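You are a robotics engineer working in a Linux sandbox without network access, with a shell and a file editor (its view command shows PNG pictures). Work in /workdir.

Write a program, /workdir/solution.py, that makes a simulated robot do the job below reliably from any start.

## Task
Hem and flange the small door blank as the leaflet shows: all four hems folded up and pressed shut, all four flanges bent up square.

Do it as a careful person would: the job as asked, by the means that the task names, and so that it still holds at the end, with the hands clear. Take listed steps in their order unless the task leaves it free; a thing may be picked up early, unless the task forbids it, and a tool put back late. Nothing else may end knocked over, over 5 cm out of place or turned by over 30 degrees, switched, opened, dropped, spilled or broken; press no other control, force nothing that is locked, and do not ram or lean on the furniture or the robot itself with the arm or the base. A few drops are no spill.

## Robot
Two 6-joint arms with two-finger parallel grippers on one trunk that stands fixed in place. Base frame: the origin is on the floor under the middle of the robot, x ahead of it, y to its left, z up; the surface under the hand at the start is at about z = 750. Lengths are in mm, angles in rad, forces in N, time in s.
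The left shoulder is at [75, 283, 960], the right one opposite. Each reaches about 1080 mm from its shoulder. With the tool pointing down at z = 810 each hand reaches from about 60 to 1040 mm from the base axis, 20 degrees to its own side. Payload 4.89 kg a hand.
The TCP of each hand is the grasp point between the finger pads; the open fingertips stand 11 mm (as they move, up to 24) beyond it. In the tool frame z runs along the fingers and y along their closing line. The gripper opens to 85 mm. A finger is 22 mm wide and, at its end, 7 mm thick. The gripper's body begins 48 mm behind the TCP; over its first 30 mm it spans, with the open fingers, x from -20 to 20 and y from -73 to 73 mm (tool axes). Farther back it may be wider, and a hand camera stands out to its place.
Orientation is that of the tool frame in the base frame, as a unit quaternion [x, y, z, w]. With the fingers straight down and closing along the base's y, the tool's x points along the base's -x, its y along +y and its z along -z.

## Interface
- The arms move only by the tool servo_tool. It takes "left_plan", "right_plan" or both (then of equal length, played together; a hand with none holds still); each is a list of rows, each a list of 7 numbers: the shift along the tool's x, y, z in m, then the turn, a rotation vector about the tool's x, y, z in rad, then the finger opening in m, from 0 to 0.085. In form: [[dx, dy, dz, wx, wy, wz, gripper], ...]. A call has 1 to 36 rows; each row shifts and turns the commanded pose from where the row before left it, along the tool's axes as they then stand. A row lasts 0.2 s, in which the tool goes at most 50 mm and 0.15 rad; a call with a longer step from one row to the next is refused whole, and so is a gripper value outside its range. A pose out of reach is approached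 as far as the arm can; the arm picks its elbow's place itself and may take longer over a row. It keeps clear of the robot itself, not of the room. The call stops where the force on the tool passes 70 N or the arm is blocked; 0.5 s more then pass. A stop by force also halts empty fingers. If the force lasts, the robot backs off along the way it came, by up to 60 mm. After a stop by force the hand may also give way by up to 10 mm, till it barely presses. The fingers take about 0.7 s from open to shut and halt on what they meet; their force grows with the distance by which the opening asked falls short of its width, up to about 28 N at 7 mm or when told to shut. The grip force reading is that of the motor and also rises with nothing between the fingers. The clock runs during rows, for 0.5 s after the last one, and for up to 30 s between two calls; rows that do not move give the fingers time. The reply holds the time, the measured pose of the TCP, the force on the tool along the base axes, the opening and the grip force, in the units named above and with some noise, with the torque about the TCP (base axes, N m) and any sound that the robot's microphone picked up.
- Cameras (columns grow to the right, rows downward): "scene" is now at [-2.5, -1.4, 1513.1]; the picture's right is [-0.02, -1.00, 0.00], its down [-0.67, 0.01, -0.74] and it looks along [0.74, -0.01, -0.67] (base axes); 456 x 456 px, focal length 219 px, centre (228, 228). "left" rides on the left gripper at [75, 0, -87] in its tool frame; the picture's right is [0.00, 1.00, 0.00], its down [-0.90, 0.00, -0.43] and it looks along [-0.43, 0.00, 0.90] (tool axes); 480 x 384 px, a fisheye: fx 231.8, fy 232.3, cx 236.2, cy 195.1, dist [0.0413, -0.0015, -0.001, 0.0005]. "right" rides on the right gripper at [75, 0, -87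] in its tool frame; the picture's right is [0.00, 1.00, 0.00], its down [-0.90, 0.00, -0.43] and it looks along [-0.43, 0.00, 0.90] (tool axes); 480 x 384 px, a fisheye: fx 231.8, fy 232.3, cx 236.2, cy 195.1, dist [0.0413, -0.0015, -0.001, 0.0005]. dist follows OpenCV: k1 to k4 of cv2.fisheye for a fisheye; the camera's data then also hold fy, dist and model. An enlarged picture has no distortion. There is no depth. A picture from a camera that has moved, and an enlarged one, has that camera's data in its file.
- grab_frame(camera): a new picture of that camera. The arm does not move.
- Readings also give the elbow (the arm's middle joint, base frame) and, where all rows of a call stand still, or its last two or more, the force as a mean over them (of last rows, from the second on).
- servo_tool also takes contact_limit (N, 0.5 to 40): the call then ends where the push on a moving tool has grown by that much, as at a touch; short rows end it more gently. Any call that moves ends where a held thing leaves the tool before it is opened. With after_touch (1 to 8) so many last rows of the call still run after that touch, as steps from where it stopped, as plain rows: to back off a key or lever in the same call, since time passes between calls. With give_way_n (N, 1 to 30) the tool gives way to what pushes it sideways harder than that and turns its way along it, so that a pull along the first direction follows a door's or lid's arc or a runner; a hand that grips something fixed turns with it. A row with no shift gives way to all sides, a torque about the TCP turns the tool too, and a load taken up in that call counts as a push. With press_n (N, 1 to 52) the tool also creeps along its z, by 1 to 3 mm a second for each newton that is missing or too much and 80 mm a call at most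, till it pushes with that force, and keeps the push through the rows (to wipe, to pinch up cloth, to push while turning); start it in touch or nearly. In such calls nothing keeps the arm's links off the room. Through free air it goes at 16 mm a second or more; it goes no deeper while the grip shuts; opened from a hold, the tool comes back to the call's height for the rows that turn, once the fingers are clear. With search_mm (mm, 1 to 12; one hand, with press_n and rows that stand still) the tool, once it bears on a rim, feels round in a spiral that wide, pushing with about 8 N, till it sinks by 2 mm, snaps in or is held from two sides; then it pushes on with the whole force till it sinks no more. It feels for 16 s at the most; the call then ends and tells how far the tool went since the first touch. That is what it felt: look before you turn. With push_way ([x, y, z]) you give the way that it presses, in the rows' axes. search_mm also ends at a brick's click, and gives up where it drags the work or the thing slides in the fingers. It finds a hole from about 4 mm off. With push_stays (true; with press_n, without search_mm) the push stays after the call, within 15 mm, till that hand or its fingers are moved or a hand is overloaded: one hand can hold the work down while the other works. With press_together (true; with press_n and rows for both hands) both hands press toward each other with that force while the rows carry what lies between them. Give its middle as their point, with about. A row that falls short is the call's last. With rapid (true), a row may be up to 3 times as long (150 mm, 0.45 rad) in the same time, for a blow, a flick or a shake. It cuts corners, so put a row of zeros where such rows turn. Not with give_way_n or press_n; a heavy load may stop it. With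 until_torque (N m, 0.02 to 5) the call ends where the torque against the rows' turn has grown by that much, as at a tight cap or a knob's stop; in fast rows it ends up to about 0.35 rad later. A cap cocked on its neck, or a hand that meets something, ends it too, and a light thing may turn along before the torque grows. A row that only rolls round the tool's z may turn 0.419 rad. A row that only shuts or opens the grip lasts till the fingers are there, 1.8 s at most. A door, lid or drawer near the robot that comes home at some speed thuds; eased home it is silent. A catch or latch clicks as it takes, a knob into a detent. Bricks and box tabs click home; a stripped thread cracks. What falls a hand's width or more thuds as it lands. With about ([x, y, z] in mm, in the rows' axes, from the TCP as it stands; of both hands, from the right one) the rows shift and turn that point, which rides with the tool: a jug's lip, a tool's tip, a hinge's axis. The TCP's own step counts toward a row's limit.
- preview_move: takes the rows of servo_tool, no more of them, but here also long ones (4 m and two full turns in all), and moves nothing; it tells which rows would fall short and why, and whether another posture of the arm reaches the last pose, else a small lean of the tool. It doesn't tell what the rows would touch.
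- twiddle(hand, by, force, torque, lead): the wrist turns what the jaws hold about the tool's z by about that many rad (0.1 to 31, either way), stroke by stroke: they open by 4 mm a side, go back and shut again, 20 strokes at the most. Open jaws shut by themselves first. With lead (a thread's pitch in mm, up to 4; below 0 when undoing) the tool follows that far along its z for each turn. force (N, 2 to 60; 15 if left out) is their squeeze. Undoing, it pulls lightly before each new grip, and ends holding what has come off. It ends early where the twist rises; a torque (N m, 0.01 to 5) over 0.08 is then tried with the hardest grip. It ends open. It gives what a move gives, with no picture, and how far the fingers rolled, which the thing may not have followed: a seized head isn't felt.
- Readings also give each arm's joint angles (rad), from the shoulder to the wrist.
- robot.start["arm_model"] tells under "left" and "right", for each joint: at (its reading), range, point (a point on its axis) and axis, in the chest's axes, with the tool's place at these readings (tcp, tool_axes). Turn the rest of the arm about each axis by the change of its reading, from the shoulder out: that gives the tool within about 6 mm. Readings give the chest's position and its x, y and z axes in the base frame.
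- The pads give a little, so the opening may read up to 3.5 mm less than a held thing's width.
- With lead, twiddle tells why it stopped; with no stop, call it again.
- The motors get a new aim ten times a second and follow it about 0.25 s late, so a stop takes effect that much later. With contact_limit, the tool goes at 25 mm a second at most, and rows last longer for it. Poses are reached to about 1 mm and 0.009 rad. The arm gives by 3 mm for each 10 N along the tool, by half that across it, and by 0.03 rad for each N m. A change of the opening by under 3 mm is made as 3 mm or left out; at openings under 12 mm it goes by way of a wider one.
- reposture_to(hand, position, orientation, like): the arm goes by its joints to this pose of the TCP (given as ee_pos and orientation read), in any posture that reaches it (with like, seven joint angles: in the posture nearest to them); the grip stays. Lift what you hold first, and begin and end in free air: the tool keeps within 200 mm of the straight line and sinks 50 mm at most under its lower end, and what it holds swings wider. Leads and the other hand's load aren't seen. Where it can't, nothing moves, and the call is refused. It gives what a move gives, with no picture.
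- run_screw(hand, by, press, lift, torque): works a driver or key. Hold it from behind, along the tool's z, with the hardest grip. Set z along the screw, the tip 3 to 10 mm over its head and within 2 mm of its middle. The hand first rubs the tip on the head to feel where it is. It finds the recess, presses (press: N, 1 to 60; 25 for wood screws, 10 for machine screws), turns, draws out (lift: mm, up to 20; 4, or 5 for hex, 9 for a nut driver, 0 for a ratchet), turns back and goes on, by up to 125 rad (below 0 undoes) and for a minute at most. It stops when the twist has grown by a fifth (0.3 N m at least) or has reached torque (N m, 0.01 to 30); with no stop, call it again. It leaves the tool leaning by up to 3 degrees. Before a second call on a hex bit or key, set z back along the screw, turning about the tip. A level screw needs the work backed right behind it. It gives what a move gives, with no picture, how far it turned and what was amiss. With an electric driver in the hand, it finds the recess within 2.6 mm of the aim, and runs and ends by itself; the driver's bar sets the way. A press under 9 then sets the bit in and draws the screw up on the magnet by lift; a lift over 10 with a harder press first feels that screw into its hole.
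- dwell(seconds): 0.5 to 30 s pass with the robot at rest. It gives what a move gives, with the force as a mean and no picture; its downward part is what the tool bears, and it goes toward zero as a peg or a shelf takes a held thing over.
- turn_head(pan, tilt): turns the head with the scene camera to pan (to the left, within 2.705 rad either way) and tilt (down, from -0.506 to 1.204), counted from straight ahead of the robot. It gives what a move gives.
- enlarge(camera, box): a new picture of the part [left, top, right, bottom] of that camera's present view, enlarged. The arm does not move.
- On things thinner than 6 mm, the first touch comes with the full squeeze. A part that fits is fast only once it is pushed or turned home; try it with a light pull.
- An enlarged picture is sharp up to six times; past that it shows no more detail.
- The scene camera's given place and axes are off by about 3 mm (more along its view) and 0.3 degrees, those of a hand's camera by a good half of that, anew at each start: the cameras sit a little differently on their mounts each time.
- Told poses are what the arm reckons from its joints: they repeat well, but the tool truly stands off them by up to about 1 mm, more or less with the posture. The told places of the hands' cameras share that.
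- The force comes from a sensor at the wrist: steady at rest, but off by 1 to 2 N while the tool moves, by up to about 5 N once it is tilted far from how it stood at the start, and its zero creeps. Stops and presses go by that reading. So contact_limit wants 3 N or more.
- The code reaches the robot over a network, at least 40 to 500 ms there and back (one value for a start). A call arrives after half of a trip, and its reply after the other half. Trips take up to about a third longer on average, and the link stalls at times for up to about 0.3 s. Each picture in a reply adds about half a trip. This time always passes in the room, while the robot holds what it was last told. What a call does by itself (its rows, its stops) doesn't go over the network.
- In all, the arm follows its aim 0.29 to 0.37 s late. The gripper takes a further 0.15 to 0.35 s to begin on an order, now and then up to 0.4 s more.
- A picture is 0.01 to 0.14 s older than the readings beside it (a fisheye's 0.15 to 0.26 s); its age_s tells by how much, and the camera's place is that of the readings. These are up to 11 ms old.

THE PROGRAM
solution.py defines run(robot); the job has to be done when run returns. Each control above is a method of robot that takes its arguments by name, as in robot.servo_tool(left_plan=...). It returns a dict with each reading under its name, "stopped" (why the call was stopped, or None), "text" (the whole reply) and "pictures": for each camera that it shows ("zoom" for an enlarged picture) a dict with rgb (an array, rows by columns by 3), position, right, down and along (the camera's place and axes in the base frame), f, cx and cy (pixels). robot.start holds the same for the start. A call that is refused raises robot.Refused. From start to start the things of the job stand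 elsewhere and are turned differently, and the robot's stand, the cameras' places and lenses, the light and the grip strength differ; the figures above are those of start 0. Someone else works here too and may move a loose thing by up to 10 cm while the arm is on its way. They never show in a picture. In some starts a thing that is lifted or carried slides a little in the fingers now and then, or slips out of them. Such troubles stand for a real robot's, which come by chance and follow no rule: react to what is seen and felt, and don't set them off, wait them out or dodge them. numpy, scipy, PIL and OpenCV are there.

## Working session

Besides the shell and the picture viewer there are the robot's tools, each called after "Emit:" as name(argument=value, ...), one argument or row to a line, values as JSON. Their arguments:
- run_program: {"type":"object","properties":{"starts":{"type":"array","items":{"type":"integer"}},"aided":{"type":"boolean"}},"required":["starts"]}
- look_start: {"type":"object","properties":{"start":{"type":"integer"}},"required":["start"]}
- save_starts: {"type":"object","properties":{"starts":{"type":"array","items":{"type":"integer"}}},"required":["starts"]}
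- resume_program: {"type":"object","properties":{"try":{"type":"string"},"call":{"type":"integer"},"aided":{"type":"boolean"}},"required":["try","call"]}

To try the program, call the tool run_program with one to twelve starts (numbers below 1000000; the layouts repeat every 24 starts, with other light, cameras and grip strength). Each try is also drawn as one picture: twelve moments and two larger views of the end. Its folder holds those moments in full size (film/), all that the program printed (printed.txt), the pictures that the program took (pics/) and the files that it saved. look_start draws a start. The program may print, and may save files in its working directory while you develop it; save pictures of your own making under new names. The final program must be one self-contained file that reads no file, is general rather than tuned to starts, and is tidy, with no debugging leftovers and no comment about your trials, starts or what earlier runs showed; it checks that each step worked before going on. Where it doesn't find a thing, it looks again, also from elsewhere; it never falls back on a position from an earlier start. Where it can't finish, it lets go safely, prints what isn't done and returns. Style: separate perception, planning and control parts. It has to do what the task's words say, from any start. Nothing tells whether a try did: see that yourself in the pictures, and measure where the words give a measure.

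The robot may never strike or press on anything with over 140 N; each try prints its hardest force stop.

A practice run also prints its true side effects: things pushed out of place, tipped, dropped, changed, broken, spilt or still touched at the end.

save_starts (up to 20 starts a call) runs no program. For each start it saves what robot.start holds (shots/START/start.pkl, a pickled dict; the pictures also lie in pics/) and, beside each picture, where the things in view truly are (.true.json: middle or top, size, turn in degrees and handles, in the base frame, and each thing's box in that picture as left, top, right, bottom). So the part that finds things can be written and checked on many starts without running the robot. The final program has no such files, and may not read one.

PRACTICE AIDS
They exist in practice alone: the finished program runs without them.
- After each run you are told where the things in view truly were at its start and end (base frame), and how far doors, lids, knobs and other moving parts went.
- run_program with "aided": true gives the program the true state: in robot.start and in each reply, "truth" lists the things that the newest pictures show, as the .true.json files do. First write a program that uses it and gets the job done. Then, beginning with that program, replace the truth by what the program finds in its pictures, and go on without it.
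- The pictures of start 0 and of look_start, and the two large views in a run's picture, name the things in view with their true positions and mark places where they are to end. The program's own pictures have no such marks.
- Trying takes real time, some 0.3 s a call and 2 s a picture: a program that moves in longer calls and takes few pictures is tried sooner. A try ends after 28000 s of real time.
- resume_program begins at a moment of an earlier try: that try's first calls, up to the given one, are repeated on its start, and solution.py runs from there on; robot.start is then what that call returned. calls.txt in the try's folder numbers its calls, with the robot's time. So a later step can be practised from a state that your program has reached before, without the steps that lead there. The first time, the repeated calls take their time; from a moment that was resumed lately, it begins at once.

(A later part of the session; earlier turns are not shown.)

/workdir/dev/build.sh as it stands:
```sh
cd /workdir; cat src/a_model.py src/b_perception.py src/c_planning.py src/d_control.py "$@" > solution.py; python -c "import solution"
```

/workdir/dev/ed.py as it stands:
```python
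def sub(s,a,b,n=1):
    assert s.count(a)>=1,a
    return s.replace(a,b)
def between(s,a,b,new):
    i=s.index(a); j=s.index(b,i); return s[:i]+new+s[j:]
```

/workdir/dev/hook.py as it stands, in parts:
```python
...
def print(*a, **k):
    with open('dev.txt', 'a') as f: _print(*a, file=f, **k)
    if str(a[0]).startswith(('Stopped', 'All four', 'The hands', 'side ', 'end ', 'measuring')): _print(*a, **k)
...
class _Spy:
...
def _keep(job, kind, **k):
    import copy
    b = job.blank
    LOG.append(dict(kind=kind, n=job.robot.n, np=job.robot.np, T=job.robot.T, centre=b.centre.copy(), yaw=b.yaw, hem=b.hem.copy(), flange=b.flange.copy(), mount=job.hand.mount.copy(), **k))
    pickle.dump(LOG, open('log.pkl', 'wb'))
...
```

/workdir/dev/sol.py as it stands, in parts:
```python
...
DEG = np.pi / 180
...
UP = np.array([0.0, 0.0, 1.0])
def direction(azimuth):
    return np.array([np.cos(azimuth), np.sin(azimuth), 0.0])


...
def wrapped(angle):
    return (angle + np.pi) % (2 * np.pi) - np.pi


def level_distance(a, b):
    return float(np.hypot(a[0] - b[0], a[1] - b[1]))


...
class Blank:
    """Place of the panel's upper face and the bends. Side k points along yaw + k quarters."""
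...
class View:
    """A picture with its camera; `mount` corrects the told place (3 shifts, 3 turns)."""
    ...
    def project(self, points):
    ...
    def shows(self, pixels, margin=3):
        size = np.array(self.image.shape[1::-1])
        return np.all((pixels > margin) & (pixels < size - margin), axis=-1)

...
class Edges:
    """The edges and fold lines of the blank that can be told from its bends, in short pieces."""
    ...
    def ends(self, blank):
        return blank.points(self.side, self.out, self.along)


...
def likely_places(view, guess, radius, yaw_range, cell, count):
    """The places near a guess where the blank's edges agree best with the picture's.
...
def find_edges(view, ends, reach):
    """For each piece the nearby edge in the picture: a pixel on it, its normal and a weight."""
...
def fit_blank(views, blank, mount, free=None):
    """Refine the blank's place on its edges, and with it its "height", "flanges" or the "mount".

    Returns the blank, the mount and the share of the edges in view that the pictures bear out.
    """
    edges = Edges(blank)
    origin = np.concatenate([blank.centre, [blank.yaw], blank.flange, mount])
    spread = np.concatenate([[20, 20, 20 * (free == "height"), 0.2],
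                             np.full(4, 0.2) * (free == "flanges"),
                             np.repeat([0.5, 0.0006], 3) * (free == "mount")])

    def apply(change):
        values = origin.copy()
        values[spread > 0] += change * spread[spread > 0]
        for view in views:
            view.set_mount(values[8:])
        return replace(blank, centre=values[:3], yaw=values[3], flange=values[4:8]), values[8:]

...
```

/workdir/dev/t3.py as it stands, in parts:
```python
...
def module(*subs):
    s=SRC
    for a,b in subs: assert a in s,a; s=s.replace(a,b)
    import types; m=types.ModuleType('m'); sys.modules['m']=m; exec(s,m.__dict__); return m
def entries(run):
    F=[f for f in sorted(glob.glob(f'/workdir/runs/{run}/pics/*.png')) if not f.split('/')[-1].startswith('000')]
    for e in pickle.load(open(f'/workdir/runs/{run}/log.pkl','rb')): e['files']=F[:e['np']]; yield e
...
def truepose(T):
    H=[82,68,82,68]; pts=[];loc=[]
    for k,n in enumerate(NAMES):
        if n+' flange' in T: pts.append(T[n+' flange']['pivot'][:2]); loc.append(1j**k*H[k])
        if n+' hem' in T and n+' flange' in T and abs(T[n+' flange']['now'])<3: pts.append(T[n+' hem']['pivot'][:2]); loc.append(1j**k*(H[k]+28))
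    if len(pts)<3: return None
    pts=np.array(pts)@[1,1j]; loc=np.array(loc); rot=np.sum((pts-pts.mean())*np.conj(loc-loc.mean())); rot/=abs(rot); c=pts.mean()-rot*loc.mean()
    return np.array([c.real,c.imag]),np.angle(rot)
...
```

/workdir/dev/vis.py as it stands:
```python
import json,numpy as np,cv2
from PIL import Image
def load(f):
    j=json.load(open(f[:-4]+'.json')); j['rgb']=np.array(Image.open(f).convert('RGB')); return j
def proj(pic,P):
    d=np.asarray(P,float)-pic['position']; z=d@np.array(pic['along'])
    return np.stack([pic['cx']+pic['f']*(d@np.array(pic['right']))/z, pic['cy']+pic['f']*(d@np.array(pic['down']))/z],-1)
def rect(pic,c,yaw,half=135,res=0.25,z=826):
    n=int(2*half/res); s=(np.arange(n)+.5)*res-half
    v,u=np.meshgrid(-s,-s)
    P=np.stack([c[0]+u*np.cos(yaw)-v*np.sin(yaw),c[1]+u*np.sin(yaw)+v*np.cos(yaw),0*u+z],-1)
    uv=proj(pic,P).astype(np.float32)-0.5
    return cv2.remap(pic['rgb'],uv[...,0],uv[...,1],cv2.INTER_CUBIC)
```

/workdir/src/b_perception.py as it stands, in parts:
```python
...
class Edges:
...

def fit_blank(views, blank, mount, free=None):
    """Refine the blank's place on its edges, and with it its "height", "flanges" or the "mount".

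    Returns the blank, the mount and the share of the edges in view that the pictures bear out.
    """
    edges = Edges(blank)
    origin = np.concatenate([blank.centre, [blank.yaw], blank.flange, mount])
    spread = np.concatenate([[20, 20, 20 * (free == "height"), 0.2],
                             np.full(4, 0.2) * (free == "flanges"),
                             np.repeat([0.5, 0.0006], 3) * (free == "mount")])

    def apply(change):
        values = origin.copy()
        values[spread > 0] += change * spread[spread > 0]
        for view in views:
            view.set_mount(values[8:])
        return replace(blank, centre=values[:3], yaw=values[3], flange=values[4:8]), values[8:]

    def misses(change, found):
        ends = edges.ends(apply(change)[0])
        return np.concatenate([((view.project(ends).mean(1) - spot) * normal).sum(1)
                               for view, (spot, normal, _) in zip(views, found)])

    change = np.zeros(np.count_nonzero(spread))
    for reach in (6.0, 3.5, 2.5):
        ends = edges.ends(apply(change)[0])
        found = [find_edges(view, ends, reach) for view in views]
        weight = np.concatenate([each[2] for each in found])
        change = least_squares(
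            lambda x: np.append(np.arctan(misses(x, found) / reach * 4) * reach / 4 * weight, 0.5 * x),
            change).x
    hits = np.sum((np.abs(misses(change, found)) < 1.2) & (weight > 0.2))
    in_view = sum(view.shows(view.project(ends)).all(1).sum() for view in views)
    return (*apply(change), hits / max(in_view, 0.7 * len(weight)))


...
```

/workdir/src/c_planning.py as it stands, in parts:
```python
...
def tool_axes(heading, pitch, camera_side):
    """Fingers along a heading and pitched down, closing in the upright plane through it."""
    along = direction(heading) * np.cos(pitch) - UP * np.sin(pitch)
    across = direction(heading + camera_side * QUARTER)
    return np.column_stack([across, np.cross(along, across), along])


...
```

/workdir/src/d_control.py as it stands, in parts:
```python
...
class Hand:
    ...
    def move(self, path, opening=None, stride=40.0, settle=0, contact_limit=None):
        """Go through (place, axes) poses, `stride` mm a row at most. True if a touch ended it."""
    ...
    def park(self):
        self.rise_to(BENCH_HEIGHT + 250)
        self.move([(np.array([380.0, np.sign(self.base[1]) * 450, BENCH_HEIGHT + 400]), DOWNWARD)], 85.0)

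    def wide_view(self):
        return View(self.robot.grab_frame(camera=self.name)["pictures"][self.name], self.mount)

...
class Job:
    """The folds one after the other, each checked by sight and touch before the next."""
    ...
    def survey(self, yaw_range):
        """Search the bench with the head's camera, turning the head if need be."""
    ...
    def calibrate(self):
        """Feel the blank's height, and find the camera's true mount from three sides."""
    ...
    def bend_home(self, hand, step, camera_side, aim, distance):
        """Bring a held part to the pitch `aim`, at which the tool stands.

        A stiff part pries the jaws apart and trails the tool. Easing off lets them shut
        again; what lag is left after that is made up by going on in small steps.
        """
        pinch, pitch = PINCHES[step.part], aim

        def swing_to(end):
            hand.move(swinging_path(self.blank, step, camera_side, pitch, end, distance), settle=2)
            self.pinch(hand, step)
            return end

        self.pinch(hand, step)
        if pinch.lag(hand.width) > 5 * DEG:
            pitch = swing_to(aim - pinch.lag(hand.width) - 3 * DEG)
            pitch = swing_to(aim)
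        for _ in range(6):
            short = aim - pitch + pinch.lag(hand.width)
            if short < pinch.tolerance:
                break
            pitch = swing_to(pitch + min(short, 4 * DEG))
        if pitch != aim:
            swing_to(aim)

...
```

```bash
cd /workdir && for d in runs/017* runs/018* runs/020*; do echo "$d: $(grep -o 'sh[01].[0-9]*' $d/dev.txt | cut -c3- | tr '\n' ' ')"; done; echo; for d in runs/018* runs/020*; do echo "$d: $(grep CONF $d/dev.txt | sed 's/.*CONF//; s/\[[^]]*\]//g' | awk '{printf "%s ", $1}')"; done; cat dev/t3.py
```

```text
runs/017_start4: 0.68 0.79 0.82 0.77 0.86 0.82 0.83 0.78 0.80 0.72 0.74 0.83 0.90 0.91 0.92 0.81 0.94 0.86 0.88 
runs/017_start6: 0.90 0.95 0.84 0.94 0.91 0.96 0.77 0.92 0.92 0.91 0.92 0.87 0.92 0.89 0.90 0.83 0.96 0.92 
runs/018_start0: 0.71 0.93 0.90 0.94 0.90 0.90 0.87 0.86 0.82 0.85 0.93 0.89 0.93 0.90 0.94 0.92 
runs/018_start10: 0.82 0.93 0.94 0.98 0.93 0.98 0.92 0.92 0.94 0.94 0.98 0.91 0.92 0.98 0.96 0.86 0.96 0.88 1.00 1.00 0.99 0.97 0.97 0.87 
runs/018_start5: 0.80 0.95 0.89 0.84 0.84 0.90 0.89 0.92 0.91 0.87 0.90 0.85 0.84 0.86 0.90 0.96 
runs/018_start7: 0.78 0.99 0.95 0.98 0.94 0.93 0.88 0.84 0.91 0.94 0.93 0.88 0.87 0.88 0.89 0.85 0.87 0.86 0.92 
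runs/020_start1: 0.79 0.82 0.81 0.82 0.80 0.83 0.66 0.72 0.66 0.65 0.73 0.66 0.65 0.69 0.85 0.65 
runs/020_start10: 0.83 0.97 0.94 0.98 0.94 0.96 0.93 0.92 0.96 0.90 0.95 0.92 0.97 0.91 0.99 0.88 
runs/020_start11: 0.81 0.92 0.86 0.97 0.92 0.82 0.83 0.96 0.93 0.87 0.88 0.93 0.91 0.90 0.90 0.94 
runs/020_start2: 0.80 0.97 0.94 1.00 0.88 0.94 0.91 0.97 0.98 0.90 0.94 0.90 0.93 0.84 0.94 0.94 
runs/020_start34: 0.88 0.97 0.94 0.99 0.94 0.90 0.88 0.89 0.95 0.86 0.93 0.95 0.90 0.87 0.72 0.62 
runs/020_start9: 0.76 0.88 0.86 0.94 0.84 0.94 0.87 0.80 0.90 0.88 0.94 0.89 0.82 0.89 0.94 0.92 

runs/018_start0: 0.73 0.74 0.89 0.83 0.83 0.74 0.81 0.71 0.83 0.78 0.75 0.59 0.74 0.78 0.89 
runs/018_start10: 0.82 0.84 0.86 0.90 0.80 0.84 0.69 0.78 0.85 0.71 0.78 0.74 0.75 0.65 0.75 0.79 0.74 0.87 0.54 0.90 0.85 0.68 0.85 
runs/018_start5: 0.74 0.77 0.83 0.89 0.86 0.76 0.78 0.71 0.83 0.80 0.73 0.79 0.85 0.86 0.86 
runs/018_start7: 0.74 0.73 0.71 0.86 0.79 0.90 0.71 0.71 0.78 0.75 0.78 0.78 0.76 0.78 0.64 0.83 0.87 0.85 
runs/020_start1: 0.63 0.63 0.62 0.79 0.81 0.68 0.69 0.63 0.68 0.69 0.69 0.65 0.82 0.78 0.89 
runs/020_start10: 0.76 0.85 0.77 0.90 0.83 0.82 0.75 0.73 0.86 0.75 0.78 0.77 0.76 0.84 0.85 
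runs/020_start11: 0.78 0.84 0.78 0.88 0.85 0.81 0.69 0.68 0.85 0.71 0.70 0.73 0.80 0.82 0.89 
runs/020_start2: 0.73 0.76 0.82 0.81 0.91 0.79 0.78 0.79 0.85 0.79 0.78 0.82 0.77 0.83 0.87 
runs/020_start34: 0.78 0.83 0.81 0.90 0.77 0.76 0.74 0.75 0.82 0.73 0.75 0.77 0.75 0.82 0.86 
runs/020_start9: 0.65 0.64 0.74 0.76 0.69 0.66 0.65 0.72 0.71 0.73 0.72 0.65 0.77 0.81 0.83 
import pickle,glob,sys
import numpy as np
from vis import load
from PIL import Image
np.set_printoptions(precision=2,suppress=True,linewidth=200)
SRC=''.join(open(f'/workdir/src/{f}.py').read() for f in('a_model','b_perception','c_planning','d_control'))
def module(*subs):
    s=SRC
    for a,b in subs: assert a in s,a; s=s.replace(a,b)
    import types; m=types.ModuleType('m'); sys.modules['m']=m; exec(s,m.__dict__); return m
def entries(run):
    F=[f for f in sorted(glob.glob(f'/workdir/runs/{run}/pics/*.png')) if not f.split('/')[-1].startswith('000')]
    for e in pickle.load(open(f'/workdir/runs/{run}/log.pkl','rb')): e['files']=F[:e['np']]; yield e
NAMES=['hinge','left','lock','right']
def truepose(T):
    H=[82,68,82,68]; pts=[];loc=[]
    for k,n in enumerate(NAMES):
        if n+' flange' in T: pts.append(T[n+' flange']['pivot'][:2]); loc.append(1j**k*H[k])
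        if n+' hem' in T and n+' flange' in T and abs(T[n+' flange']['now'])<3: pts.append(T[n+' hem']['pivot'][:2]); loc.append(1j**k*(H[k]+28))
    if len(pts)<3: return None
    pts=np.array(pts)@[1,1j]; loc=np.array(loc); rot=np.sum((pts-pts.mean())*np.conj(loc-loc.mean())); rot/=abs(rot); c=pts.mean()-rot*loc.mean()
    return np.array([c.real,c.imag]),np.angle(rot)
def draw(M,view,b,sc=2):
    cv2=M.cv2; im=cv2.resize(np.array(view.picture['rgb']),None,fx=sc,fy=sc,interpolation=cv2.INTER_CUBIC)
    for a in view.project(M.Edges(b,5).ends(b)).mean(1)*sc-0.5: cv2.circle(im,(int(a[0]*8),int(a[1]*8)),8,(255,0,0),-1,cv2.LINE_AA,3)
    return im
if __name__=='__main__':
  for pr in ('[0.5, 0.0006]','[1.0, 0.0015]','[1.0, 0.003]','[3.0, 0.006]'):
    M=module(('[0.5, 0.0006]',pr))
    for run in sys.argv[1:]:
        L=[];C=[]
        for e in entries(run):
            b=M.Blank(e['centre'],e['yaw'],e['flange'],e['hem'])
            if e['kind']=='cal': b,mount,sh=M.fit_blank([M.View(load(f)) for f in e['files'][-3:]],b,np.zeros(6),'mount'); cal=(mount[:3],mount[3:]*1000,round(sh,2)); last=b
            elif e['kind']=='locate' and e['mount'].any():
                last,_,sh=M.fit_blank([M.View(load(e['files'][-1]))],b,mount); t=truepose(e['T'])
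                if t: L.append([*(last.centre[:2]-t[0]),np.degrees(M.wrapped(last.yaw-t[1])),sh])
            elif e['kind']=='confirm' and e['mount'].any() and e['files'][-1].endswith(('right.png' if run.endswith('4') else 'left.png')):
                n,_,sh=M.fit_blank([M.View(load(e['files'][-1]))],M.replace(b,centre=last.centre),mount,'height'); C.append([np.linalg.norm((n.centre-last.centre)[:2]),sh])
        print(pr,run,*cal,'loc',np.mean(L,0),np.std(L,0)[:2],'conf',np.mean(C,0))
```

```bash
cd /workdir/dev && cat > t4.py <<'EOF'
from t3 import *
M=module()
def marks(view,b,sc=1):
    cv2=M.cv2; im=np.array(view.picture['rgb']).copy()
    E=M.Edges(b); ends=E.ends(b); spot,normal,w=M.find_edges(view,ends,2.5); mid=view.project(ends).mean(1)
    miss=((mid-spot)*normal).sum(1)
    for a,m,ww in zip(mid,miss,w):
        col=(0,255,0) if abs(m)<1.2 and ww>0.2 else (255,0,0) if ww>0.2 else (0,0,255)
        cv2.circle(im,(int(a[0]*8-4),int(a[1]*8-4)),12,col,-1,cv2.LINE_AA,3)
    return im
ims=[]
for run,idx in (('020_start1',(6,9,15)),('020_start34',(15,))):
    L=[e for e in entries(run) if e['kind']=='locate']
    for i in idx:
        e=L[i]; b=M.Blank(e['centre'],e['yaw'],e['flange'],e['hem'])
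        ims.append(marks(M.View(load(e['files'][-1]),e['mount']),b))
Image.fromarray(np.vstack([np.hstack(ims[:2]),np.hstack(ims[2:])])).save('/workdir/pics/m.png')
EOF
python t4.py
```

```text
(no output)
```

View /workdir/pics/m.png

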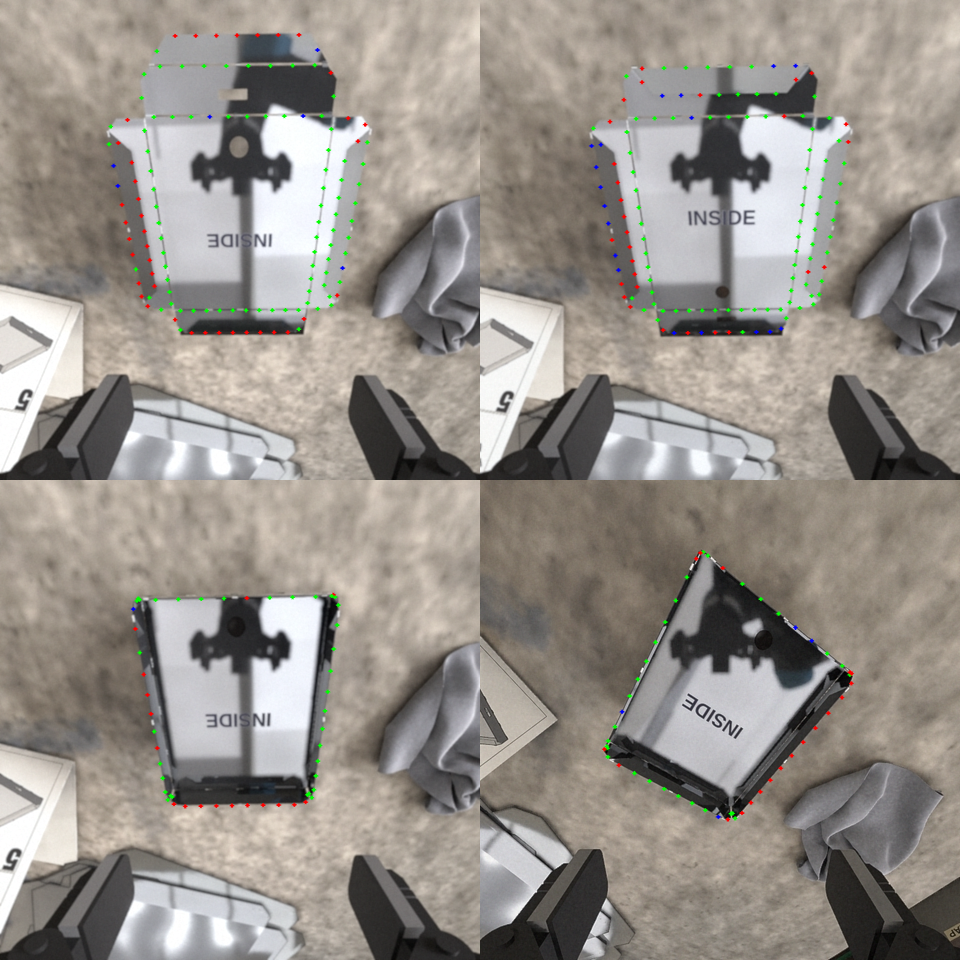

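```bash
cd /workdir/dev && cat > t5.py <<'EOF'
from t3 import *
import glob,os
from multiprocessing import Pool
runs=[os.path.basename(d) for d in sorted(glob.glob('/workdir/runs/01[78]_*')+glob.glob('/workdir/runs/020_*'))]
TH=(1.2,1.6,2.0)
def shares(M,view,b):
    E=M.Edges(b); ends=E.ends(b); spot,normal,w=M.find_edges(view,ends,2.5); mid=view.project(ends).mean(1)
    miss=np.abs(((mid-spot)*normal).sum(1)); n=max(view.shows(view.project(ends)).all(1).sum(),0.7*len(w))
    # direction agreement
    return [((miss<t)&(w>0.2)).sum()/n for t in TH]
def work(run):
    M=module(); T=[];F=[];TS=[];FS=[]
    for i,e in enumerate([e for e in entries(run) if e['kind']=='locate']):
        b=M.Blank(e['centre'],e['yaw'],e['flange'],e['hem']); v=M.View(load(e['files'][-1]),e['mount'] if i else np.zeros(6))
        (T if i else TS).append(shares(M,v,b))
        if i%3==0:
            f=[]
            for p in M.likely_places(v,b,110 if i else 300,(36 if i else 90)*M.DEG,1.5 if i else 2.0,6):
                q,_,s=M.fit_blank([v],p,e['mount'] if i else np.zeros(6))
                if M.level_distance(q.centre,b.centre)>5: f.append(shares(M,v,q)+[M.level_distance(q.centre,b.centre),i])
            (F if i else FS).append(max(f))
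    return run,np.min(T,0),max(F),TS[0],FS[0]
with Pool(4) as p:
    for r in p.imap(work,runs): print(r[0],*[np.array(x) for x in r[1:]])
EOF
nproc; time OMP_NUM_THREADS=1 python t5.py
```

```text
2
017_start4 [0.7  0.83 0.91] [ 0.61  0.68  0.7  13.81 12.  ] [0.67 0.68 0.7 ] [  0.54   0.65   0.71 336.69   0.  ]
017_start6 [0.8  0.9  0.92] [ 0.62  0.67  0.69 27.86  6.  ] [0.9 0.9 0.9] [  0.35   0.45   0.56 295.02   0.  ]
018_start0 [0.78 0.9  0.94] [ 0.58  0.65  0.65 13.66 12.  ] [0.71 0.74 0.75] [  0.41   0.51   0.56 293.22   0.  ]
018_start10 [0.84 0.88 0.9 ] [ 0.76  0.79  0.79 16.77 15.  ] [0.82 0.83 0.84] [ 0.62  0.69  0.72 19.82  0.  ]
018_start5 [0.82 0.89 0.94] [ 0.62  0.65  0.65 10.32 15.  ] [0.8  0.82 0.82] [ 0.52  0.57  0.6  19.51  0.  ]
018_start7 [0.83 0.87 0.94] [ 0.6   0.69  0.71 11.64 18.  ] [0.78 0.79 0.8 ] [ 0.57  0.6   0.64 19.02  0.  ]
020_start1 [0.63 0.76 0.81] [ 0.54  0.77  0.81  7.76 15.  ] [0.79 0.79 0.79] [ 0.54  0.55  0.6  20.    0.  ]
020_start10 [0.84 0.9  0.94] [ 0.64  0.67  0.71 13.7  12.  ] [0.82 0.82 0.83] [ 0.62  0.66  0.69 20.18  0.  ]
020_start11 [0.82 0.87 0.91] [ 0.61  0.63  0.64 15.56  6.  ] [0.8  0.85 0.85] [ 0.57  0.62  0.64 17.58  0.  ]
020_start2 [0.82 0.92 0.94] [ 0.6   0.63  0.66 13.67 12.  ] [0.79 0.79 0.81] [  0.36   0.46   0.54 286.08   0.  ]
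020_start34 [0.56 0.71 0.9 ] [ 0.58  0.63  0.7  13.86 12.  ] [0.87 0.88 0.88] [ 0.6   0.63  0.66 14.85  0.  ]
020_start9 [0.79 0.83 0.94] [ 0.6   0.65  0.65 14.35  6.  ] [0.76 0.77 0.78] [  0.43   0.51   0.54 294.83   0.  ]
real	0m34.803s
user	1m7.512s
sys	0m0.827s
```

```bash
cd /workdir/dev && cat > t6.py <<'EOF'
from t3 import *
import glob,os
from multiprocessing import Pool
runs=[os.path.basename(d) for d in sorted(glob.glob('/workdir/runs/01[78]_*')+glob.glob('/workdir/runs/020_*'))]
def work(run):
  out=[]
  for pr in ('np.repeat([0.5, 0.0006], 3)','np.array([1.0,1.0,2.0,.0015,.0015,.0015])','np.array([1.5,1.5,3.0,.003,.003,.003])'):
    M=module(('np.repeat([0.5, 0.0006], 3)',pr)); L=[];C=[]
    for e in entries(run):
        b=M.Blank(e['centre'],e['yaw'],e['flange'],e['hem'])
        if e['kind']=='cal': b,mount,sh=M.fit_blank([M.View(load(f)) for f in e['files'][-3:]],b,np.zeros(6),'mount'); cal=(mount[:3].round(1),(mount[3:]*1000).round(1),round(sh,2)); last=b
        elif e['kind']=='locate' and e['mount'].any():
            v=M.View(load(e['files'][-1])); last,_,sh=M.fit_blank([v],b,mount); h,_,sh2=M.fit_blank([v],b,mount,'height'); t=truepose(e['T'])
            if t: L.append([*(last.centre[:2]-t[0]),sh,h.centre[2]-b.centre[2],sh2])
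    out.append('%s %s %s loc %s min %s'%(run[4:],cal[0],cal[1],np.mean(L,0),np.min(L,0)[[2,4]]))
  return out
with Pool(2) as p:
    for r in p.imap(work,runs): print('\n'.join(r))
EOF
OMP_NUM_THREADS=1 python t6.py
```

```text
start4 [-1.   1.   1.4] [-0.8 -0.7 -0.3] loc [-1.46  0.65  0.81 -0.53  0.84] min [0.61 0.69]
start4 [-0.5  0.7  1.4] [-1.9 -2.1 -1.4] loc [-1.41  0.61  0.81 -0.59  0.84] min [0.63 0.72]
start4 [ 1.2 -0.8  1.3] [-6.7 -6.8 -5.6] loc [-1.31  0.8   0.81 -0.79  0.85] min [0.64 0.76]
start6 [0.3 0.4 0.3] [-0.5  0.3  0.2] loc [-0.74 -0.45  0.9  -0.44  0.92] min [0.82 0.86]
start6 [0.1 0.1 0.3] [-1.5  0.9  0.5] loc [-0.68 -0.44  0.89 -0.51  0.92] min [0.79 0.83]
start6 [-0.2 -0.5  0.2] [-3.6  1.8  1.1] loc [-0.68 -0.45  0.9  -0.53  0.92] min [0.82 0.85]
start0 [ 0.2 -0.2 -2.1] [ 0.5  0.  -0. ] loc [ 0.75  0.03  0.89 -1.23  0.93] min [0.78 0.87]
start0 [ 0.7  0.2 -2.3] [ 1.6 -0.7 -0.7] loc [ 0.64  0.23  0.9  -0.98  0.93] min [0.83 0.9 ]
start0 [ 1.7  0.9 -2.3] [ 3.7 -3.1 -3.1] loc [ 0.68  0.24  0.9  -0.88  0.93] min [0.85 0.9 ]
start10 [1.3 0.9 2.9] [-1.   0.5  0.2] loc [ 0.06 -0.01  0.94 -0.35  0.95] min [0.86 0.81]
start10 [1.4 0.6 3. ] [-2.   0.5  0. ] loc [ 0.11  0.04  0.94 -0.48  0.95] min [0.86 0.81]
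start10 [1.4 0.2 2.9] [-3.3  0.5 -0.2] loc [ 0.09  0.05  0.94 -0.5   0.95] min [0.86 0.81]
start5 [ 1.3 -1.2  1.1] [1.1 0.7 0.2] loc [ 0.28 -0.03  0.89 -1.06  0.92] min [0.82 0.88]
start5 [ 1.  -0.6  1.3] [3.4 1.7 0.6] loc [ 0.24  0.01  0.88 -1.11  0.92] min [0.82 0.86]
start5 [0.4 0.5 1.4] [6.9 3.7 0.8] loc [ 0.31  0.04  0.89 -0.92  0.9 ] min [0.84 0.86]
start7 [-0.6  1.7 -0.1] [-0.8 -0.4 -0.2] loc [ 0.42 -0.27  0.91 -0.64  0.93] min [0.86 0.85]
start7 [-0.4  1.6 -0.2] [-1.  -0.8 -0.6] loc [ 0.44 -0.28  0.92 -0.61  0.93] min [0.86 0.85]
start7 [-0.2  1.4 -0.3] [-1.7 -1.4 -1.3] loc [ 0.39 -0.31  0.92 -0.58  0.93] min [0.87 0.85]
start1 [-0.3 -0.6 -1.1] [ 0.5 -0.2 -0.1] loc [ 1.26  0.01  0.81 -1.    0.84] min [0.69 0.7 ]
start1 [-0.1 -0.4 -1.3] [ 1.1 -0.4 -0.2] loc [ 1.18 -0.1   0.81 -0.77  0.84] min [0.72 0.68]
start1 [ 0.1 -0.1 -1.2] [ 2.3 -1.  -0.4] loc [ 1.14 -0.12  0.81 -0.82  0.84] min [0.7  0.69]
start10 [1.1 0.9 2.9] [-1.   0.6  0.2] loc [-0.14 -0.09  0.94 -0.69  0.95] min [0.88 0.91]
start10 [1.  0.6 2.9] [-1.9  1.1  0.5] loc [-0.11 -0.07  0.93 -0.77  0.95] min [0.88 0.89]
start10 [0.7 0.  2.8] [-3.8  1.8  0.9] loc [-0.1  -0.09  0.93 -0.8   0.95] min [0.87 0.9 ]
start11 [-0.7 -0.6  2.8] [-0.1 -0.9 -0.5] loc [ 0.49  0.31  0.9  -0.65  0.91] min [0.83 0.82]
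start11 [ 0.2 -0.4  3.1] [ 0.7 -3.3 -2.4] loc [ 0.64  0.36  0.88 -0.88  0.9 ] min [0.8  0.82]
start11 [ 1.6 -0.9  2.9] [-0.6 -6.9 -5.8] loc [ 0.5   0.33  0.89 -1.    0.91] min [0.8  0.83]
start2 [-0.   1.9 -0.2] [-1.4 -0.4 -0.3] loc [ 0.    0.42  0.94 -0.85  0.96] min [0.89 0.93]
start2 [ 0.5  1.2 -0.4] [-4.  -1.7 -1.3] loc [ 0.01  0.46  0.94 -0.83  0.96] min [0.91 0.94]
start2 [ 0.9 -0.4 -0.6] [-9.1 -2.6 -2.3] loc [-0.02  0.47  0.92 -0.84  0.96] min [0.86 0.93]
start34 [1.6 0.4 0.3] [-0.5  0.6  0.2] loc [ 0.59 -0.23  0.88 -1.23  0.93] min [0.52 0.83]
start34 [1.6 0.1 0.2] [-1.5  0.6  0. ] loc [ 0.62 -0.18  0.89 -1.2   0.93] min [0.63 0.83]
start34 [ 1.7 -0.1  0.2] [-2.3  0.5 -0.4] loc [ 0.62 -0.19  0.89 -1.21  0.94] min [0.65 0.83]
start9 [0.9 0.  0.7] [-0.4  0.6  0.3] loc [-0.08 -0.74  0.88 -0.41  0.89] min [0.8  0.76]
start9 [ 0.5 -0.3  0.7] [-1.4  1.7  1.1] loc [-0.08 -0.7   0.87 -0.46  0.89] min [0.8  0.79]
start9 [ 0.  -1.   0.6] [-3.4  3.   2.2] loc [ 0.05 -0.66  0.86 -0.64  0.89] min [0.74 0.78]
```

```bash
cd /workdir/dev && cat > t6.py <<'EOF'
from t3 import *
import glob,os
from multiprocessing import Pool
runs=[os.path.basename(d) for d in sorted(glob.glob('/workdir/runs/01[78]_*')+glob.glob('/workdir/runs/020_*'))]
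def work(run):
  out=[]
  for pr,passes in (('np.repeat([0.5, 0.0006], 3)',1),('np.repeat([0.5, 0.0006], 3)',2),('np.repeat([1.0, 0.001], 3)',3)):
    M=module(('np.repeat([0.5, 0.0006], 3)',pr)); L=[];C=[]
    for e in entries(run):
        b=M.Blank(e['centre'],e['yaw'],e['flange'],e['hem'])
        if e['kind']=='cal':
            b=M.replace(prev,centre=np.append(prev.centre[:2],b.centre[2])); mount=np.zeros(6); V=[M.View(load(f)) for f in e['files'][-3:]]
            for _ in range(passes): b,mount,sh=M.fit_blank(V,b,mount,'mount')
            cal=(mount[:3].round(1),(mount[3:]*1000).round(1),round(sh,2))
        elif e['kind']=='locate' and e['mount'].any():
            v=M.View(load(e['files'][-1])); last,_,sh=M.fit_blank([v],b,mount); t=truepose(e['T'])
            if t: L.append([*(last.centre[:2]-t[0]),sh])
        elif e['kind']=='locate': prev=b
    out.append('%s %s %s %.2f loc %s min %.2f'%(run[4:],cal[0],cal[1],cal[2],np.mean(L,0),np.min(L,0)[2]))
  return out
with Pool(2) as p:
    for r in p.imap(work,runs): print('\n'.join(r))
EOF
OMP_NUM_THREADS=1 python t6.py
```

```text
start4 [-2.   1.2  1.3] [-0.4 -0.8 -0.3] 0.83 loc [-1.36  0.13  0.83] min 0.68
start4 [-2.   2.   1.6] [-0.8 -1.1 -0.5] 0.81 loc [-0.7  -0.03  0.83] min 0.76
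start4 [-1.8  2.   1.6] [-0.7 -1.7 -1. ] 0.81 loc [-0.62 -0.03  0.84] min 0.71
start6 [1.  0.6 0.3] [-0.1  0.4  0.1] 0.89 loc [-0.67  0.07  0.9 ] min 0.83
start6 [1.  0.7 0.4] [-0.   0.4  0.1] 0.90 loc [-0.64  0.11  0.9 ] min 0.83
start6 [1.  0.8 0.4] [0.5 0.4 0.3] 0.90 loc [-0.65  0.09  0.9 ] min 0.81
start0 [ 0.2  0.  -2.4] [ 0.3  0.  -0. ] 0.92 loc [0.83 0.07 0.89] min 0.82
start0 [ 0.3  0.  -2.7] [ 0.3 -0.1 -0.1] 0.94 loc [0.68 0.12 0.91] min 0.85
start0 [ 0.5  0.2 -2.8] [ 0.8 -0.8 -0.7] 0.94 loc [0.64 0.15 0.91] min 0.87
start10 [1.2 0.9 3. ] [-1.   0.6  0.2] 0.97 loc [ 0.06 -0.03  0.94] min 0.86
start10 [1.3 0.9 3.2] [-1.1  0.6  0.2] 0.98 loc [ 0.12 -0.01  0.94] min 0.86
start10 [1.5 0.8 3.3] [-1.2  0.4  0.1] 0.99 loc [0.12 0.11 0.93] min 0.83
start5 [ 1.3 -1.2  1.2] [1.  0.8 0.3] 0.98 loc [0.25 0.   0.89] min 0.81
start5 [ 1.3 -1.2  1.3] [1.5 0.9 0.4] 0.98 loc [ 0.23 -0.01  0.88] min 0.82
start5 [ 1.  -0.7  1.6] [3.6 1.7 0.8] 0.99 loc [0.24 0.02 0.88] min 0.82
start7 [-0.8  1.8  0.2] [-0.4 -0.2  0. ] 0.98 loc [ 0.48 -0.44  0.9 ] min 0.83
start7 [-1.   2.1  0.3] [ 0.2 -0.1  0.1] 0.97 loc [ 0.69 -0.57  0.91] min 0.83
start7 [-1.3  3.   0.5] [3.  0.6 0.6] 0.98 loc [ 0.68 -0.56  0.9 ] min 0.83
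start1 [ 0.2 -1.2 -0.6] [ 0.4  0.  -0. ] 0.83 loc [1.19 0.35 0.74] min 0.65
start1 [ 0.5 -0.9 -0.9] [ 0.4  0.  -0. ] 0.82 loc [1.19 0.47 0.77] min 0.61
start1 [ 0.7 -0.9 -1. ] [ 0.1 -0.3 -0.3] 0.85 loc [1.25 0.57 0.78] min 0.59
start10 [1.1 0.9 2.8] [-1.   0.6  0.2] 0.97 loc [-0.13 -0.13  0.94] min 0.88
start10 [1.1 0.9 3. ] [-1.1  0.7  0.3] 0.97 loc [-0.04 -0.09  0.93] min 0.83
start10 [1.  0.9 3.1] [-1.1  1.   0.7] 0.97 loc [-0.01 -0.07  0.93] min 0.87
start11 [-0.8 -0.6  2.7] [-0.  -1.  -0.6] 0.93 loc [0.47 0.16 0.9 ] min 0.83
start11 [-0.9 -0.6  2.9] [ 0.3 -1.5 -0.9] 0.95 loc [ 0.5  -0.05  0.88] min 0.80
start11 [-0.   0.   3.3] [ 1.9 -3.5 -2.6] 0.95 loc [0.78 0.04 0.88] min 0.77
start2 [ 0.4  2.  -0. ] [-1.  -0.5 -0.4] 0.94 loc [0.03 0.75 0.93] min 0.83
start2 [ 0.6  2.1 -0.1] [-1.2 -1.  -0.8] 0.95 loc [0.09 0.75 0.94] min 0.86
start2 [ 1.6  1.8 -0.1] [-1.9 -3.9 -2.9] 0.96 loc [0.07 0.79 0.94] min 0.86
start34 [1.6 0.6 0.4] [-0.4  0.4  0. ] 0.98 loc [ 0.71 -0.22  0.89] min 0.58
start34 [1.7 0.6 0.4] [-0.4  0.2 -0.1] 0.98 loc [ 0.77 -0.19  0.88] min 0.58
start34 [2.2 0.7 0.5] [ 0.  -1.  -0.9] 0.98 loc [ 0.78 -0.16  0.88] min 0.50
start9 [1.2 0.7 0.9] [-0.5  0.6  0.2] 0.90 loc [ 0.35 -0.53  0.89] min 0.80
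start9 [1.2 0.5 1. ] [-0.7  0.7  0.3] 0.91 loc [ 0.33 -0.52  0.88] min 0.79
start9 [2.1 0.7 0.9] [ 0.   0.1 -0.2] 0.90 loc [ 0.28 -0.16  0.89] min 0.76
```

```bash
cd /workdir/dev && cat > t5.py <<'EOF'
from t3 import *
import glob,os
from multiprocessing import Pool
runs=[os.path.basename(d) for d in sorted(glob.glob('/workdir/runs/01[78]_*')+glob.glob('/workdir/runs/020_*'))]
def shares(M,view,b):
    E=M.Edges(b); ends=E.ends(b); spot,normal,w=M.find_edges(view,ends,2.5); mid=view.project(ends).mean(1)
    miss=np.abs(((mid-spot)*normal).sum(1)); n=max(view.shows(view.project(ends)).all(1).sum(),0.7*len(w))
    return np.array([((miss<t)&(w>0.2)).sum()/n for t in (1.2,1.6,2.0)]+[(np.clip((2.4-miss)/1.4,0,1)*(w>0.2)).sum()/n,(np.clip((2.4-miss)/1.4,0,1)*np.sqrt(w)).sum()/n])
def work(run):
    M=module(); R=[]
    for i,e in enumerate([e for e in entries(run) if e['kind']=='locate']):
        mount=e['mount'] if i else np.zeros(6)
        b=M.Blank(e['centre'],e['yaw'],e['flange'],e['hem']); v=M.View(load(e['files'][-1]),mount)
        t=shares(M,v,b); f=[np.zeros(5)]; rank=None
        for k,p in enumerate(M.likely_places(v,b,110 if i else 300,(36 if i else 90)*M.DEG,1.5 if i else 2.0,4 if i else 8)):
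            q,_,s=M.fit_blank([v],p,mount)
            if M.level_distance(q.centre,b.centre)>5: f.append(shares(M,v,q))
            elif rank is None: rank=k
        R.append((i,t,t-np.max(f,0),rank))
    return run,R
with Pool(2) as p:
    for run,R in p.imap(work,runs):
        print(run[4:],'scene',R[0][1],R[0][2],R[0][3],'| hand min',np.min([r[1] for r in R[1:]],0),np.min([r[2] for r in R[1:]],0),set(r[3] for r in R[1:]))
EOF
OMP_NUM_THREADS=1 python t5.py
```

```text
start4 scene [0.67 0.68 0.7  0.69 0.65] [ 0.12  0.04 -0.02  0.04  0.08] 0 | hand min [0.7  0.83 0.91 0.84 0.81] [0.18 0.26 0.24 0.26 0.26] {0}
start6 scene [0.9  0.9  0.9  0.9  0.88] [0.26 0.19 0.13 0.18 0.21] 0 | hand min [0.8  0.9  0.92 0.88 0.88] [0.2  0.25 0.26 0.24 0.24] {0}
start0 scene [0.71 0.74 0.75 0.73 0.71] [0.29 0.22 0.19 0.23 0.22] 0 | hand min [0.78 0.9  0.94 0.9  0.89] [0.2  0.27 0.27 0.3  0.29] {0}
start10 scene [0.82 0.83 0.84 0.83 0.82] [0.2  0.14 0.11 0.15 0.17] 0 | hand min [0.84 0.88 0.9  0.9  0.89] [0.09 0.09 0.14 0.12 0.12] {0}
start5 scene [0.8  0.82 0.82 0.81 0.78] [0.28 0.25 0.19 0.25 0.25] 0 | hand min [0.82 0.89 0.94 0.9  0.89] [0.27 0.25 0.24 0.27 0.28] {0}
start7 scene [0.78 0.79 0.8  0.79 0.76] [0.21 0.14 0.03 0.13 0.17] 0 | hand min [0.83 0.87 0.94 0.9  0.89] [0.24 0.21 0.26 0.25 0.26] {0}
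start1 scene [0.79 0.79 0.79 0.79 0.77] [0.25 0.16 0.13 0.17 0.17] 0 | hand min [0.63 0.76 0.81 0.75 0.72] [0.12 0.13 0.15 0.13 0.17] {0}
start10 scene [0.82 0.82 0.83 0.83 0.82] [0.19 0.14 0.1  0.14 0.16] 0 | hand min [0.84 0.9  0.94 0.92 0.92] [0.25 0.19 0.21 0.25 0.27] {0}
start11 scene [0.8  0.85 0.85 0.84 0.81] [0.21 0.17 0.16 0.17 0.2 ] 0 | hand min [0.82 0.87 0.91 0.89 0.88] [0.21 0.28 0.26 0.26 0.26] {0}
start2 scene [0.79 0.79 0.81 0.8  0.75] [0.4  0.34 0.26 0.32 0.28] 0 | hand min [0.82 0.92 0.94 0.93 0.92] [0.24 0.28 0.27 0.29 0.28] {0}
start34 scene [0.87 0.88 0.88 0.87 0.86] [0.26 0.24 0.16 0.23 0.27] 0 | hand min [0.56 0.71 0.9  0.76 0.76] [0.1  0.19 0.24 0.23 0.22] {0}
start9 scene [0.76 0.77 0.78 0.77 0.71] [0.32 0.26 0.24 0.27 0.22] 0 | hand min [0.79 0.83 0.94 0.87 0.86] [0.19 0.2  0.25 0.24 0.24] {0}
```

```bash
cd /workdir/dev && cat > t7.py <<'EOF'
from t3 import *
import os
for d in sorted(glob.glob('/workdir/runs/0[12]*')):
    if not os.path.exists(d+'/log.pkl'): continue
    P={}
    for e in pickle.load(open(d+'/log.pkl','rb')):
        for k,t in e['T'].items():
            if 'hem' in k or 'flange' in k or k=='small door blank': continue
            if 'centre' in t: P.setdefault(k,[]).append(t['centre'][:2])
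    if P: print(d[-12:],{k[:7]:round(float(np.linalg.norm(np.array(v)-v[0],axis=1).max())) for k,v in P.items() if k[:4] in('chan','leaf','cott') or np.ptp(np.array(v),axis=0).max()>1})
EOF
python t7.py
```

```text
s/014_start3 {'channel': 0, 'cotton ': 0, 'leaflet': 0}
s/015_start4 {'channel': 0, 'cotton ': 0}
s/015_start6 {'channel': 0, 'cotton ': 0, 'leaflet': 0}
s/015_start8 {'channel': 0, 'cotton ': 0, 'leaflet': 0}
s/017_start4 {'channel': 0, 'cotton ': 0}
s/017_start6 {'channel': 0, 'cotton ': 0, 'leaflet': 0}
s/018_start0 {'channel': 0, 'cotton ': 0, 'leaflet': 0}
/018_start10 {'channel': 0, 'cotton ': 0, 'leaflet': 0}
s/018_start5 {'channel': 0, 'cotton ': 0, 'leaflet': 0}
s/018_start7 {'channel': 0, 'leaflet': 0, 'cotton ': 0}
s/020_start1 {'channel': 0, 'cotton ': 0}
/020_start10 {'channel': 0, 'cotton ': 0, 'leaflet': 0}
/020_start11 {'channel': 0, 'cotton ': 0, 'leaflet': 0}
s/020_start2 {'channel': 0, 'cotton ': 0, 'leaflet': 0}
/020_start34 {'channel': 0, 'cotton ': 0, 'leaflet': 0}
s/020_start9 {'channel': 0, 'cotton ': 0, 'leaflet': 0}
```

```bash
cd /workdir && cat > dev/e10.py <<'EOF'
import sys; sys.path.insert(0,'dev')
from ed import *
p='src/b_perception.py'; s=open(p).read()
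s=sub(s,'''    hits = np.sum((np.abs(misses(change, found)) < 1.2) & (weight > 0.2))
    in_view = sum(view.shows(view.project(ends)).all(1).sum() for view in views)
    return (*apply(change), hits / max(in_view, 0.7 * len(weight)))
''','''    blank, mount = apply(change)
    return blank, mount, np.mean([share_seen(view, edges.ends(blank)) for view in views])
''')
s=sub(s,'''def fit_blank(''','''def share_seen(view, ends):
    """The share of the pieces in view that an edge in the picture bears out."""
    pixels = view.project(ends)
    spot, normal, weight = find_edges(view, ends, 2.5)
    miss = np.abs(((pixels.mean(1) - spot) * normal).sum(1))
    hits = np.clip((2.4 - miss) / 1.4, 0.0, 1.0) * np.sqrt(weight)
    return hits.sum() / max(view.shows(pixels).all(1).sum(), 0.7 * len(ends))


def fit_blank(''')
s=sub(s,"Returns the blank, the mount and the share of the edges in view that the pictures bear out.","Returns the blank, the mount and the share of the blank's edges that were seen.")
open(p,'w').write(s)
p='src/d_control.py'; s=open(p).read()
s=sub(s,"pitch = swing_to(pitch + min(short, 4 * DEG))","pitch = swing_to(pitch + min(short - DEG, 3 * DEG))")
s=sub(s,"for _ in range(6):\n            short","for _ in range(8):\n            short")
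open(p,'w').write(s)
EOF
python dev/e10.py
cat > dev/x3.py <<'EOF'
def run(robot):
    job = Job(_Spy(robot))
    job.left.park(); job.right.park(); job.survey(90 * DEG)
    if job.blank.centre[1] < -100: job.hand = job.right
    job.calibrate(); hand = job.hand; b = job.blank
    for turn, pitch in ((0, 55), (-35, 55), (35, 55)):
        heading = wrapped(b.yaw) + turn * DEG
        axes = tool_axes(heading, pitch * DEG, 1)
        spot = b.centre - direction(heading) * 200
        hand.move([(spot + UP * 105, axes), (spot - UP * 5, axes)], settle=1)
        hand.wide_view(); _keep(job, 'low')
        hand.move([(spot + UP * 105, axes)])
EOF
sh dev/build.sh dev/hook.py dev/x3.py
```

```text
(no output)
```

Emit:
run_program(
  starts=[6,4],
  aided=true,
)

```text
start 6: the program ran to its end; ended at 52 s after 26 calls; force stops 0; side effects: none; picture: runs/021_start6/film.png
truly, at the start (base frame, mm): right side hem of the small door blank middle [641.0, -128.0, 826.0], turned to -0.0 degrees (shut 0.0, open 90.0); right side flange of the small door blank middle [642.0, -107.0, 826.0], turned to -0.0 degrees (shut 0.0, open 90.0); left side hem of the small door blank middle [650.0, 78.0, 826.0], turned to -0.0 degrees (shut 0.0, open 90.0); lock end hem of the small door blank middle [529.0, -20.0, 826.0], turned to -0.0 degrees (shut 0.0, open 90.0); lock end flange of the small door blank middle [550.0, -21.0, 826.0], turned to -0.0 degrees (shut 0.0, open 90.0); left side flange of the small door blank middle [649.0, 56.0, 826.0], turned to -0.0 degrees (shut 0.0, open 90.0); small door blank middle [646.0, -25.0, 826.0], turned -93.0 degrees; leaflet middle [766.0, -361.0, 883.0], turned -112.0 degrees; channel offcut middle [646.0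, -25.0, 787.0], turned -93.0 degrees; cotton rag middle [724.0, 233.0, 765.0], its own corners [[729.0, 294.0, 751.0], [822.0, 233.0, 755.0], [747.0, 171.0, 761.0], [612.0, 289.0, 751.0]], 36% lying open; hinge end flange of the small door blank middle [742.0, -30.0, 826.0], turned to -0.0 degrees (shut 0.0, open 90.0)
truly, at the end (base frame, mm): lock end hem of the small door blank middle [529.0, -20.0, 826.0], turned to -0.0 degrees (shut 0.0, open 90.0); lock end flange of the small door blank middle [550.0, -21.0, 826.0], turned to -0.0 degrees (shut 0.0, open 90.0); right side hem of the small door blank middle [641.0, -128.0, 826.0], turned to -0.0 degrees (shut 0.0, open 90.0); right side flange of the small door blank middle [642.0, -107.0, 826.0], turned to -0.0 degrees (shut 0.0, open 90.0); small door blank middle [646.0, -25.0, 826.0], turned -93.0 degrees; channel offcut middle [646.0, -25.0, 787.0], turned -93.0 degrees; left side flange of the small door blank middle [649.0, 56.0, 826.0], turned to -0.0 degrees (shut 0.0, open 90.0); left side hem of the small door blank middle [650.0, 78.0, 826.0], turned to -0.0 degrees (shut 0.0, open 90.0); hinge end flange of the small door blank middle [742.0, -30.0, 826.0], turned to -0.0 degrees (shut 0.0, open 90.0); hinge end hem of the small door blank middle [763.0, -30.0, 826.0], turned to -0.0 degrees (shut 0.0, open 90.0); leaflet middle [766.0, -361.0, 883.0], turned -112.0 degrees
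truly, parts that move: right side hem of the small door blank turns from 0 (shut) to 90 (open) degrees: -0 at the start, -0 to -0 on the way, -0 at the end; right side flange of the small door blank turns from 0 (shut) to 90 (open) degrees: -0 at the start, -0 to -0 on the way, -0 at the end; left side hem of the small door blank turns from 0 (shut) to 90 (open) degrees: -0 at the start, -0 to -0 on the way, -0 at the end; lock end hem of the small door blank turns from 0 (shut) to 90 (open) degrees: -0 at the start, -0 to -0 on the way, -0 at the end; lock end flange of the small door blank turns from 0 (shut) to 90 (open) degrees: -0 at the start, -0 to -0 on the way, -0 at the end; left side flange of the small door blank turns from 0 (shut) to 90 (open) degrees: -0 at the start, -0 to -0 on the way, -0 at the end; hinge end flange of the small door blank turns from 0 (shut) to 90 (open) degrees: -0 at the start, -0 to -0 on the way, -0 at the end; hinge end hem of the small door blank turns from 0 (shut) to 90 (open) degrees: -0 at the start, -0 to -0 on the way, -0 at the end

start 4: the program ran to its end; ended at 43 s after 26 calls; force stops 0; side effects: none; picture: runs/021_start4/film.png
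truly, at the start (base frame, mm): left side hem of the small door blank middle [738.0, -38.0, 826.0], turned to -0.0 degrees (shut 0.0, open 90.0); lock end hem of the small door blank middle [611.0, -130.0, 826.0], turned to -0.0 degrees (shut 0.0, open 90.0); left side flange of the small door blank middle [736.0, -60.0, 826.0], turned to -0.0 degrees (shut 0.0, open 90.0); lock end flange of the small door blank middle [633.0, -132.0, 826.0], turned to -0.0 degrees (shut 0.0, open 90.0); right side hem of the small door blank middle [718.0, -244.0, 826.0], turned to -0.0 degrees (shut 0.0, open 90.0); right side flange of the small door blank middle [720.0, -223.0, 826.0], turned to -0.0 degrees (shut 0.0, open 90.0); leaflet middle [739.0, -598.0, 883.0], turned -119.0 degrees; small door blank middle [728.0, -141.0, 826.0], turned -96.0 degrees; channel offcut middle [728.0, -141.0, 787.0], turned -96.0 degrees; cotton rag middle [820.0, 113.0, 765.0], its own corners [[828.0, 173.0, 751.0], [917.0, 108.0, 755.0], [840.0, 50.0, 761.0], [710.0, 174.0, 751.0]], 36% lying open
truly, at the end (base frame, mm): lock end hem of the small door blank middle [611.0, -130.0, 826.0], turned to -0.0 degrees (shut 0.0, open 90.0); lock end flange of the small door blank middle [633.0, -132.0, 826.0], turned to -0.0 degrees (shut 0.0, open 90.0); right side hem of the small door blank middle [718.0, -244.0, 826.0], turned to -0.0 degrees (shut 0.0, open 90.0); right side flange of the small door blank middle [720.0, -223.0, 826.0], turned to -0.0 degrees (shut 0.0, open 90.0); small door blank middle [728.0, -141.0, 826.0], turned -96.0 degrees; channel offcut middle [728.0, -141.0, 787.0], turned -96.0 degrees; left side flange of the small door blank middle [736.0, -60.0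, 826.0], turned to -0.0 degrees (shut 0.0, open 90.0); left side hem of the small door blank middle [738.0, -38.0, 826.0], turned to -0.0 degrees (shut 0.0, open 90.0); hinge end flange of the small door blank middle [823.0, -150.0, 826.0], turned to -0.0 degrees (shut 0.0, open 90.0); hinge end hem of the small door blank middle [845.0, -152.0, 826.0], turned to -0.0 degrees (shut 0.0, open 90.0); leaflet middle [739.0, -598.0, 883.0], turned -119.0 degrees
truly, parts that move: left side hem of the small door blank turns from 0 (shut) to 90 (open) degrees: -0 at the start, -0 to -0 on the way, -0 at the end; lock end hem of the small door blank turns from 0 (shut) to 90 (open) degrees: -0 at the start, -0 to -0 on the way, -0 at the end; left side flange of the small door blank turns from 0 (shut) to 90 (open) degrees: -0 at the start, -0 to -0 on the way, -0 at the end; lock end flange of the small door blank turns from 0 (shut) to 90 (open) degrees: -0 at the start, -0 to -0 on the way, -0 at the end; right side hem of the small door blank turns from 0 (shut) to 90 (open) degrees: -0 at the start, -0 to -0 on the way, -0 at the end; right side flange of the small door blank turns from 0 (shut) to 90 (open) degrees: -0 at the start, -0 to -0 on the way, -0 at the end; hinge end flange of the small door blank turns from 0 (shut) to 90 (open) degrees: -0 at the start, -0 to -0 on the way, -0 at the end; hinge end hem of the small door blank turns from 0 (shut) to 90 (open) degrees: -0 at the start, -0 to -0 on the way, -0 at the end
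```

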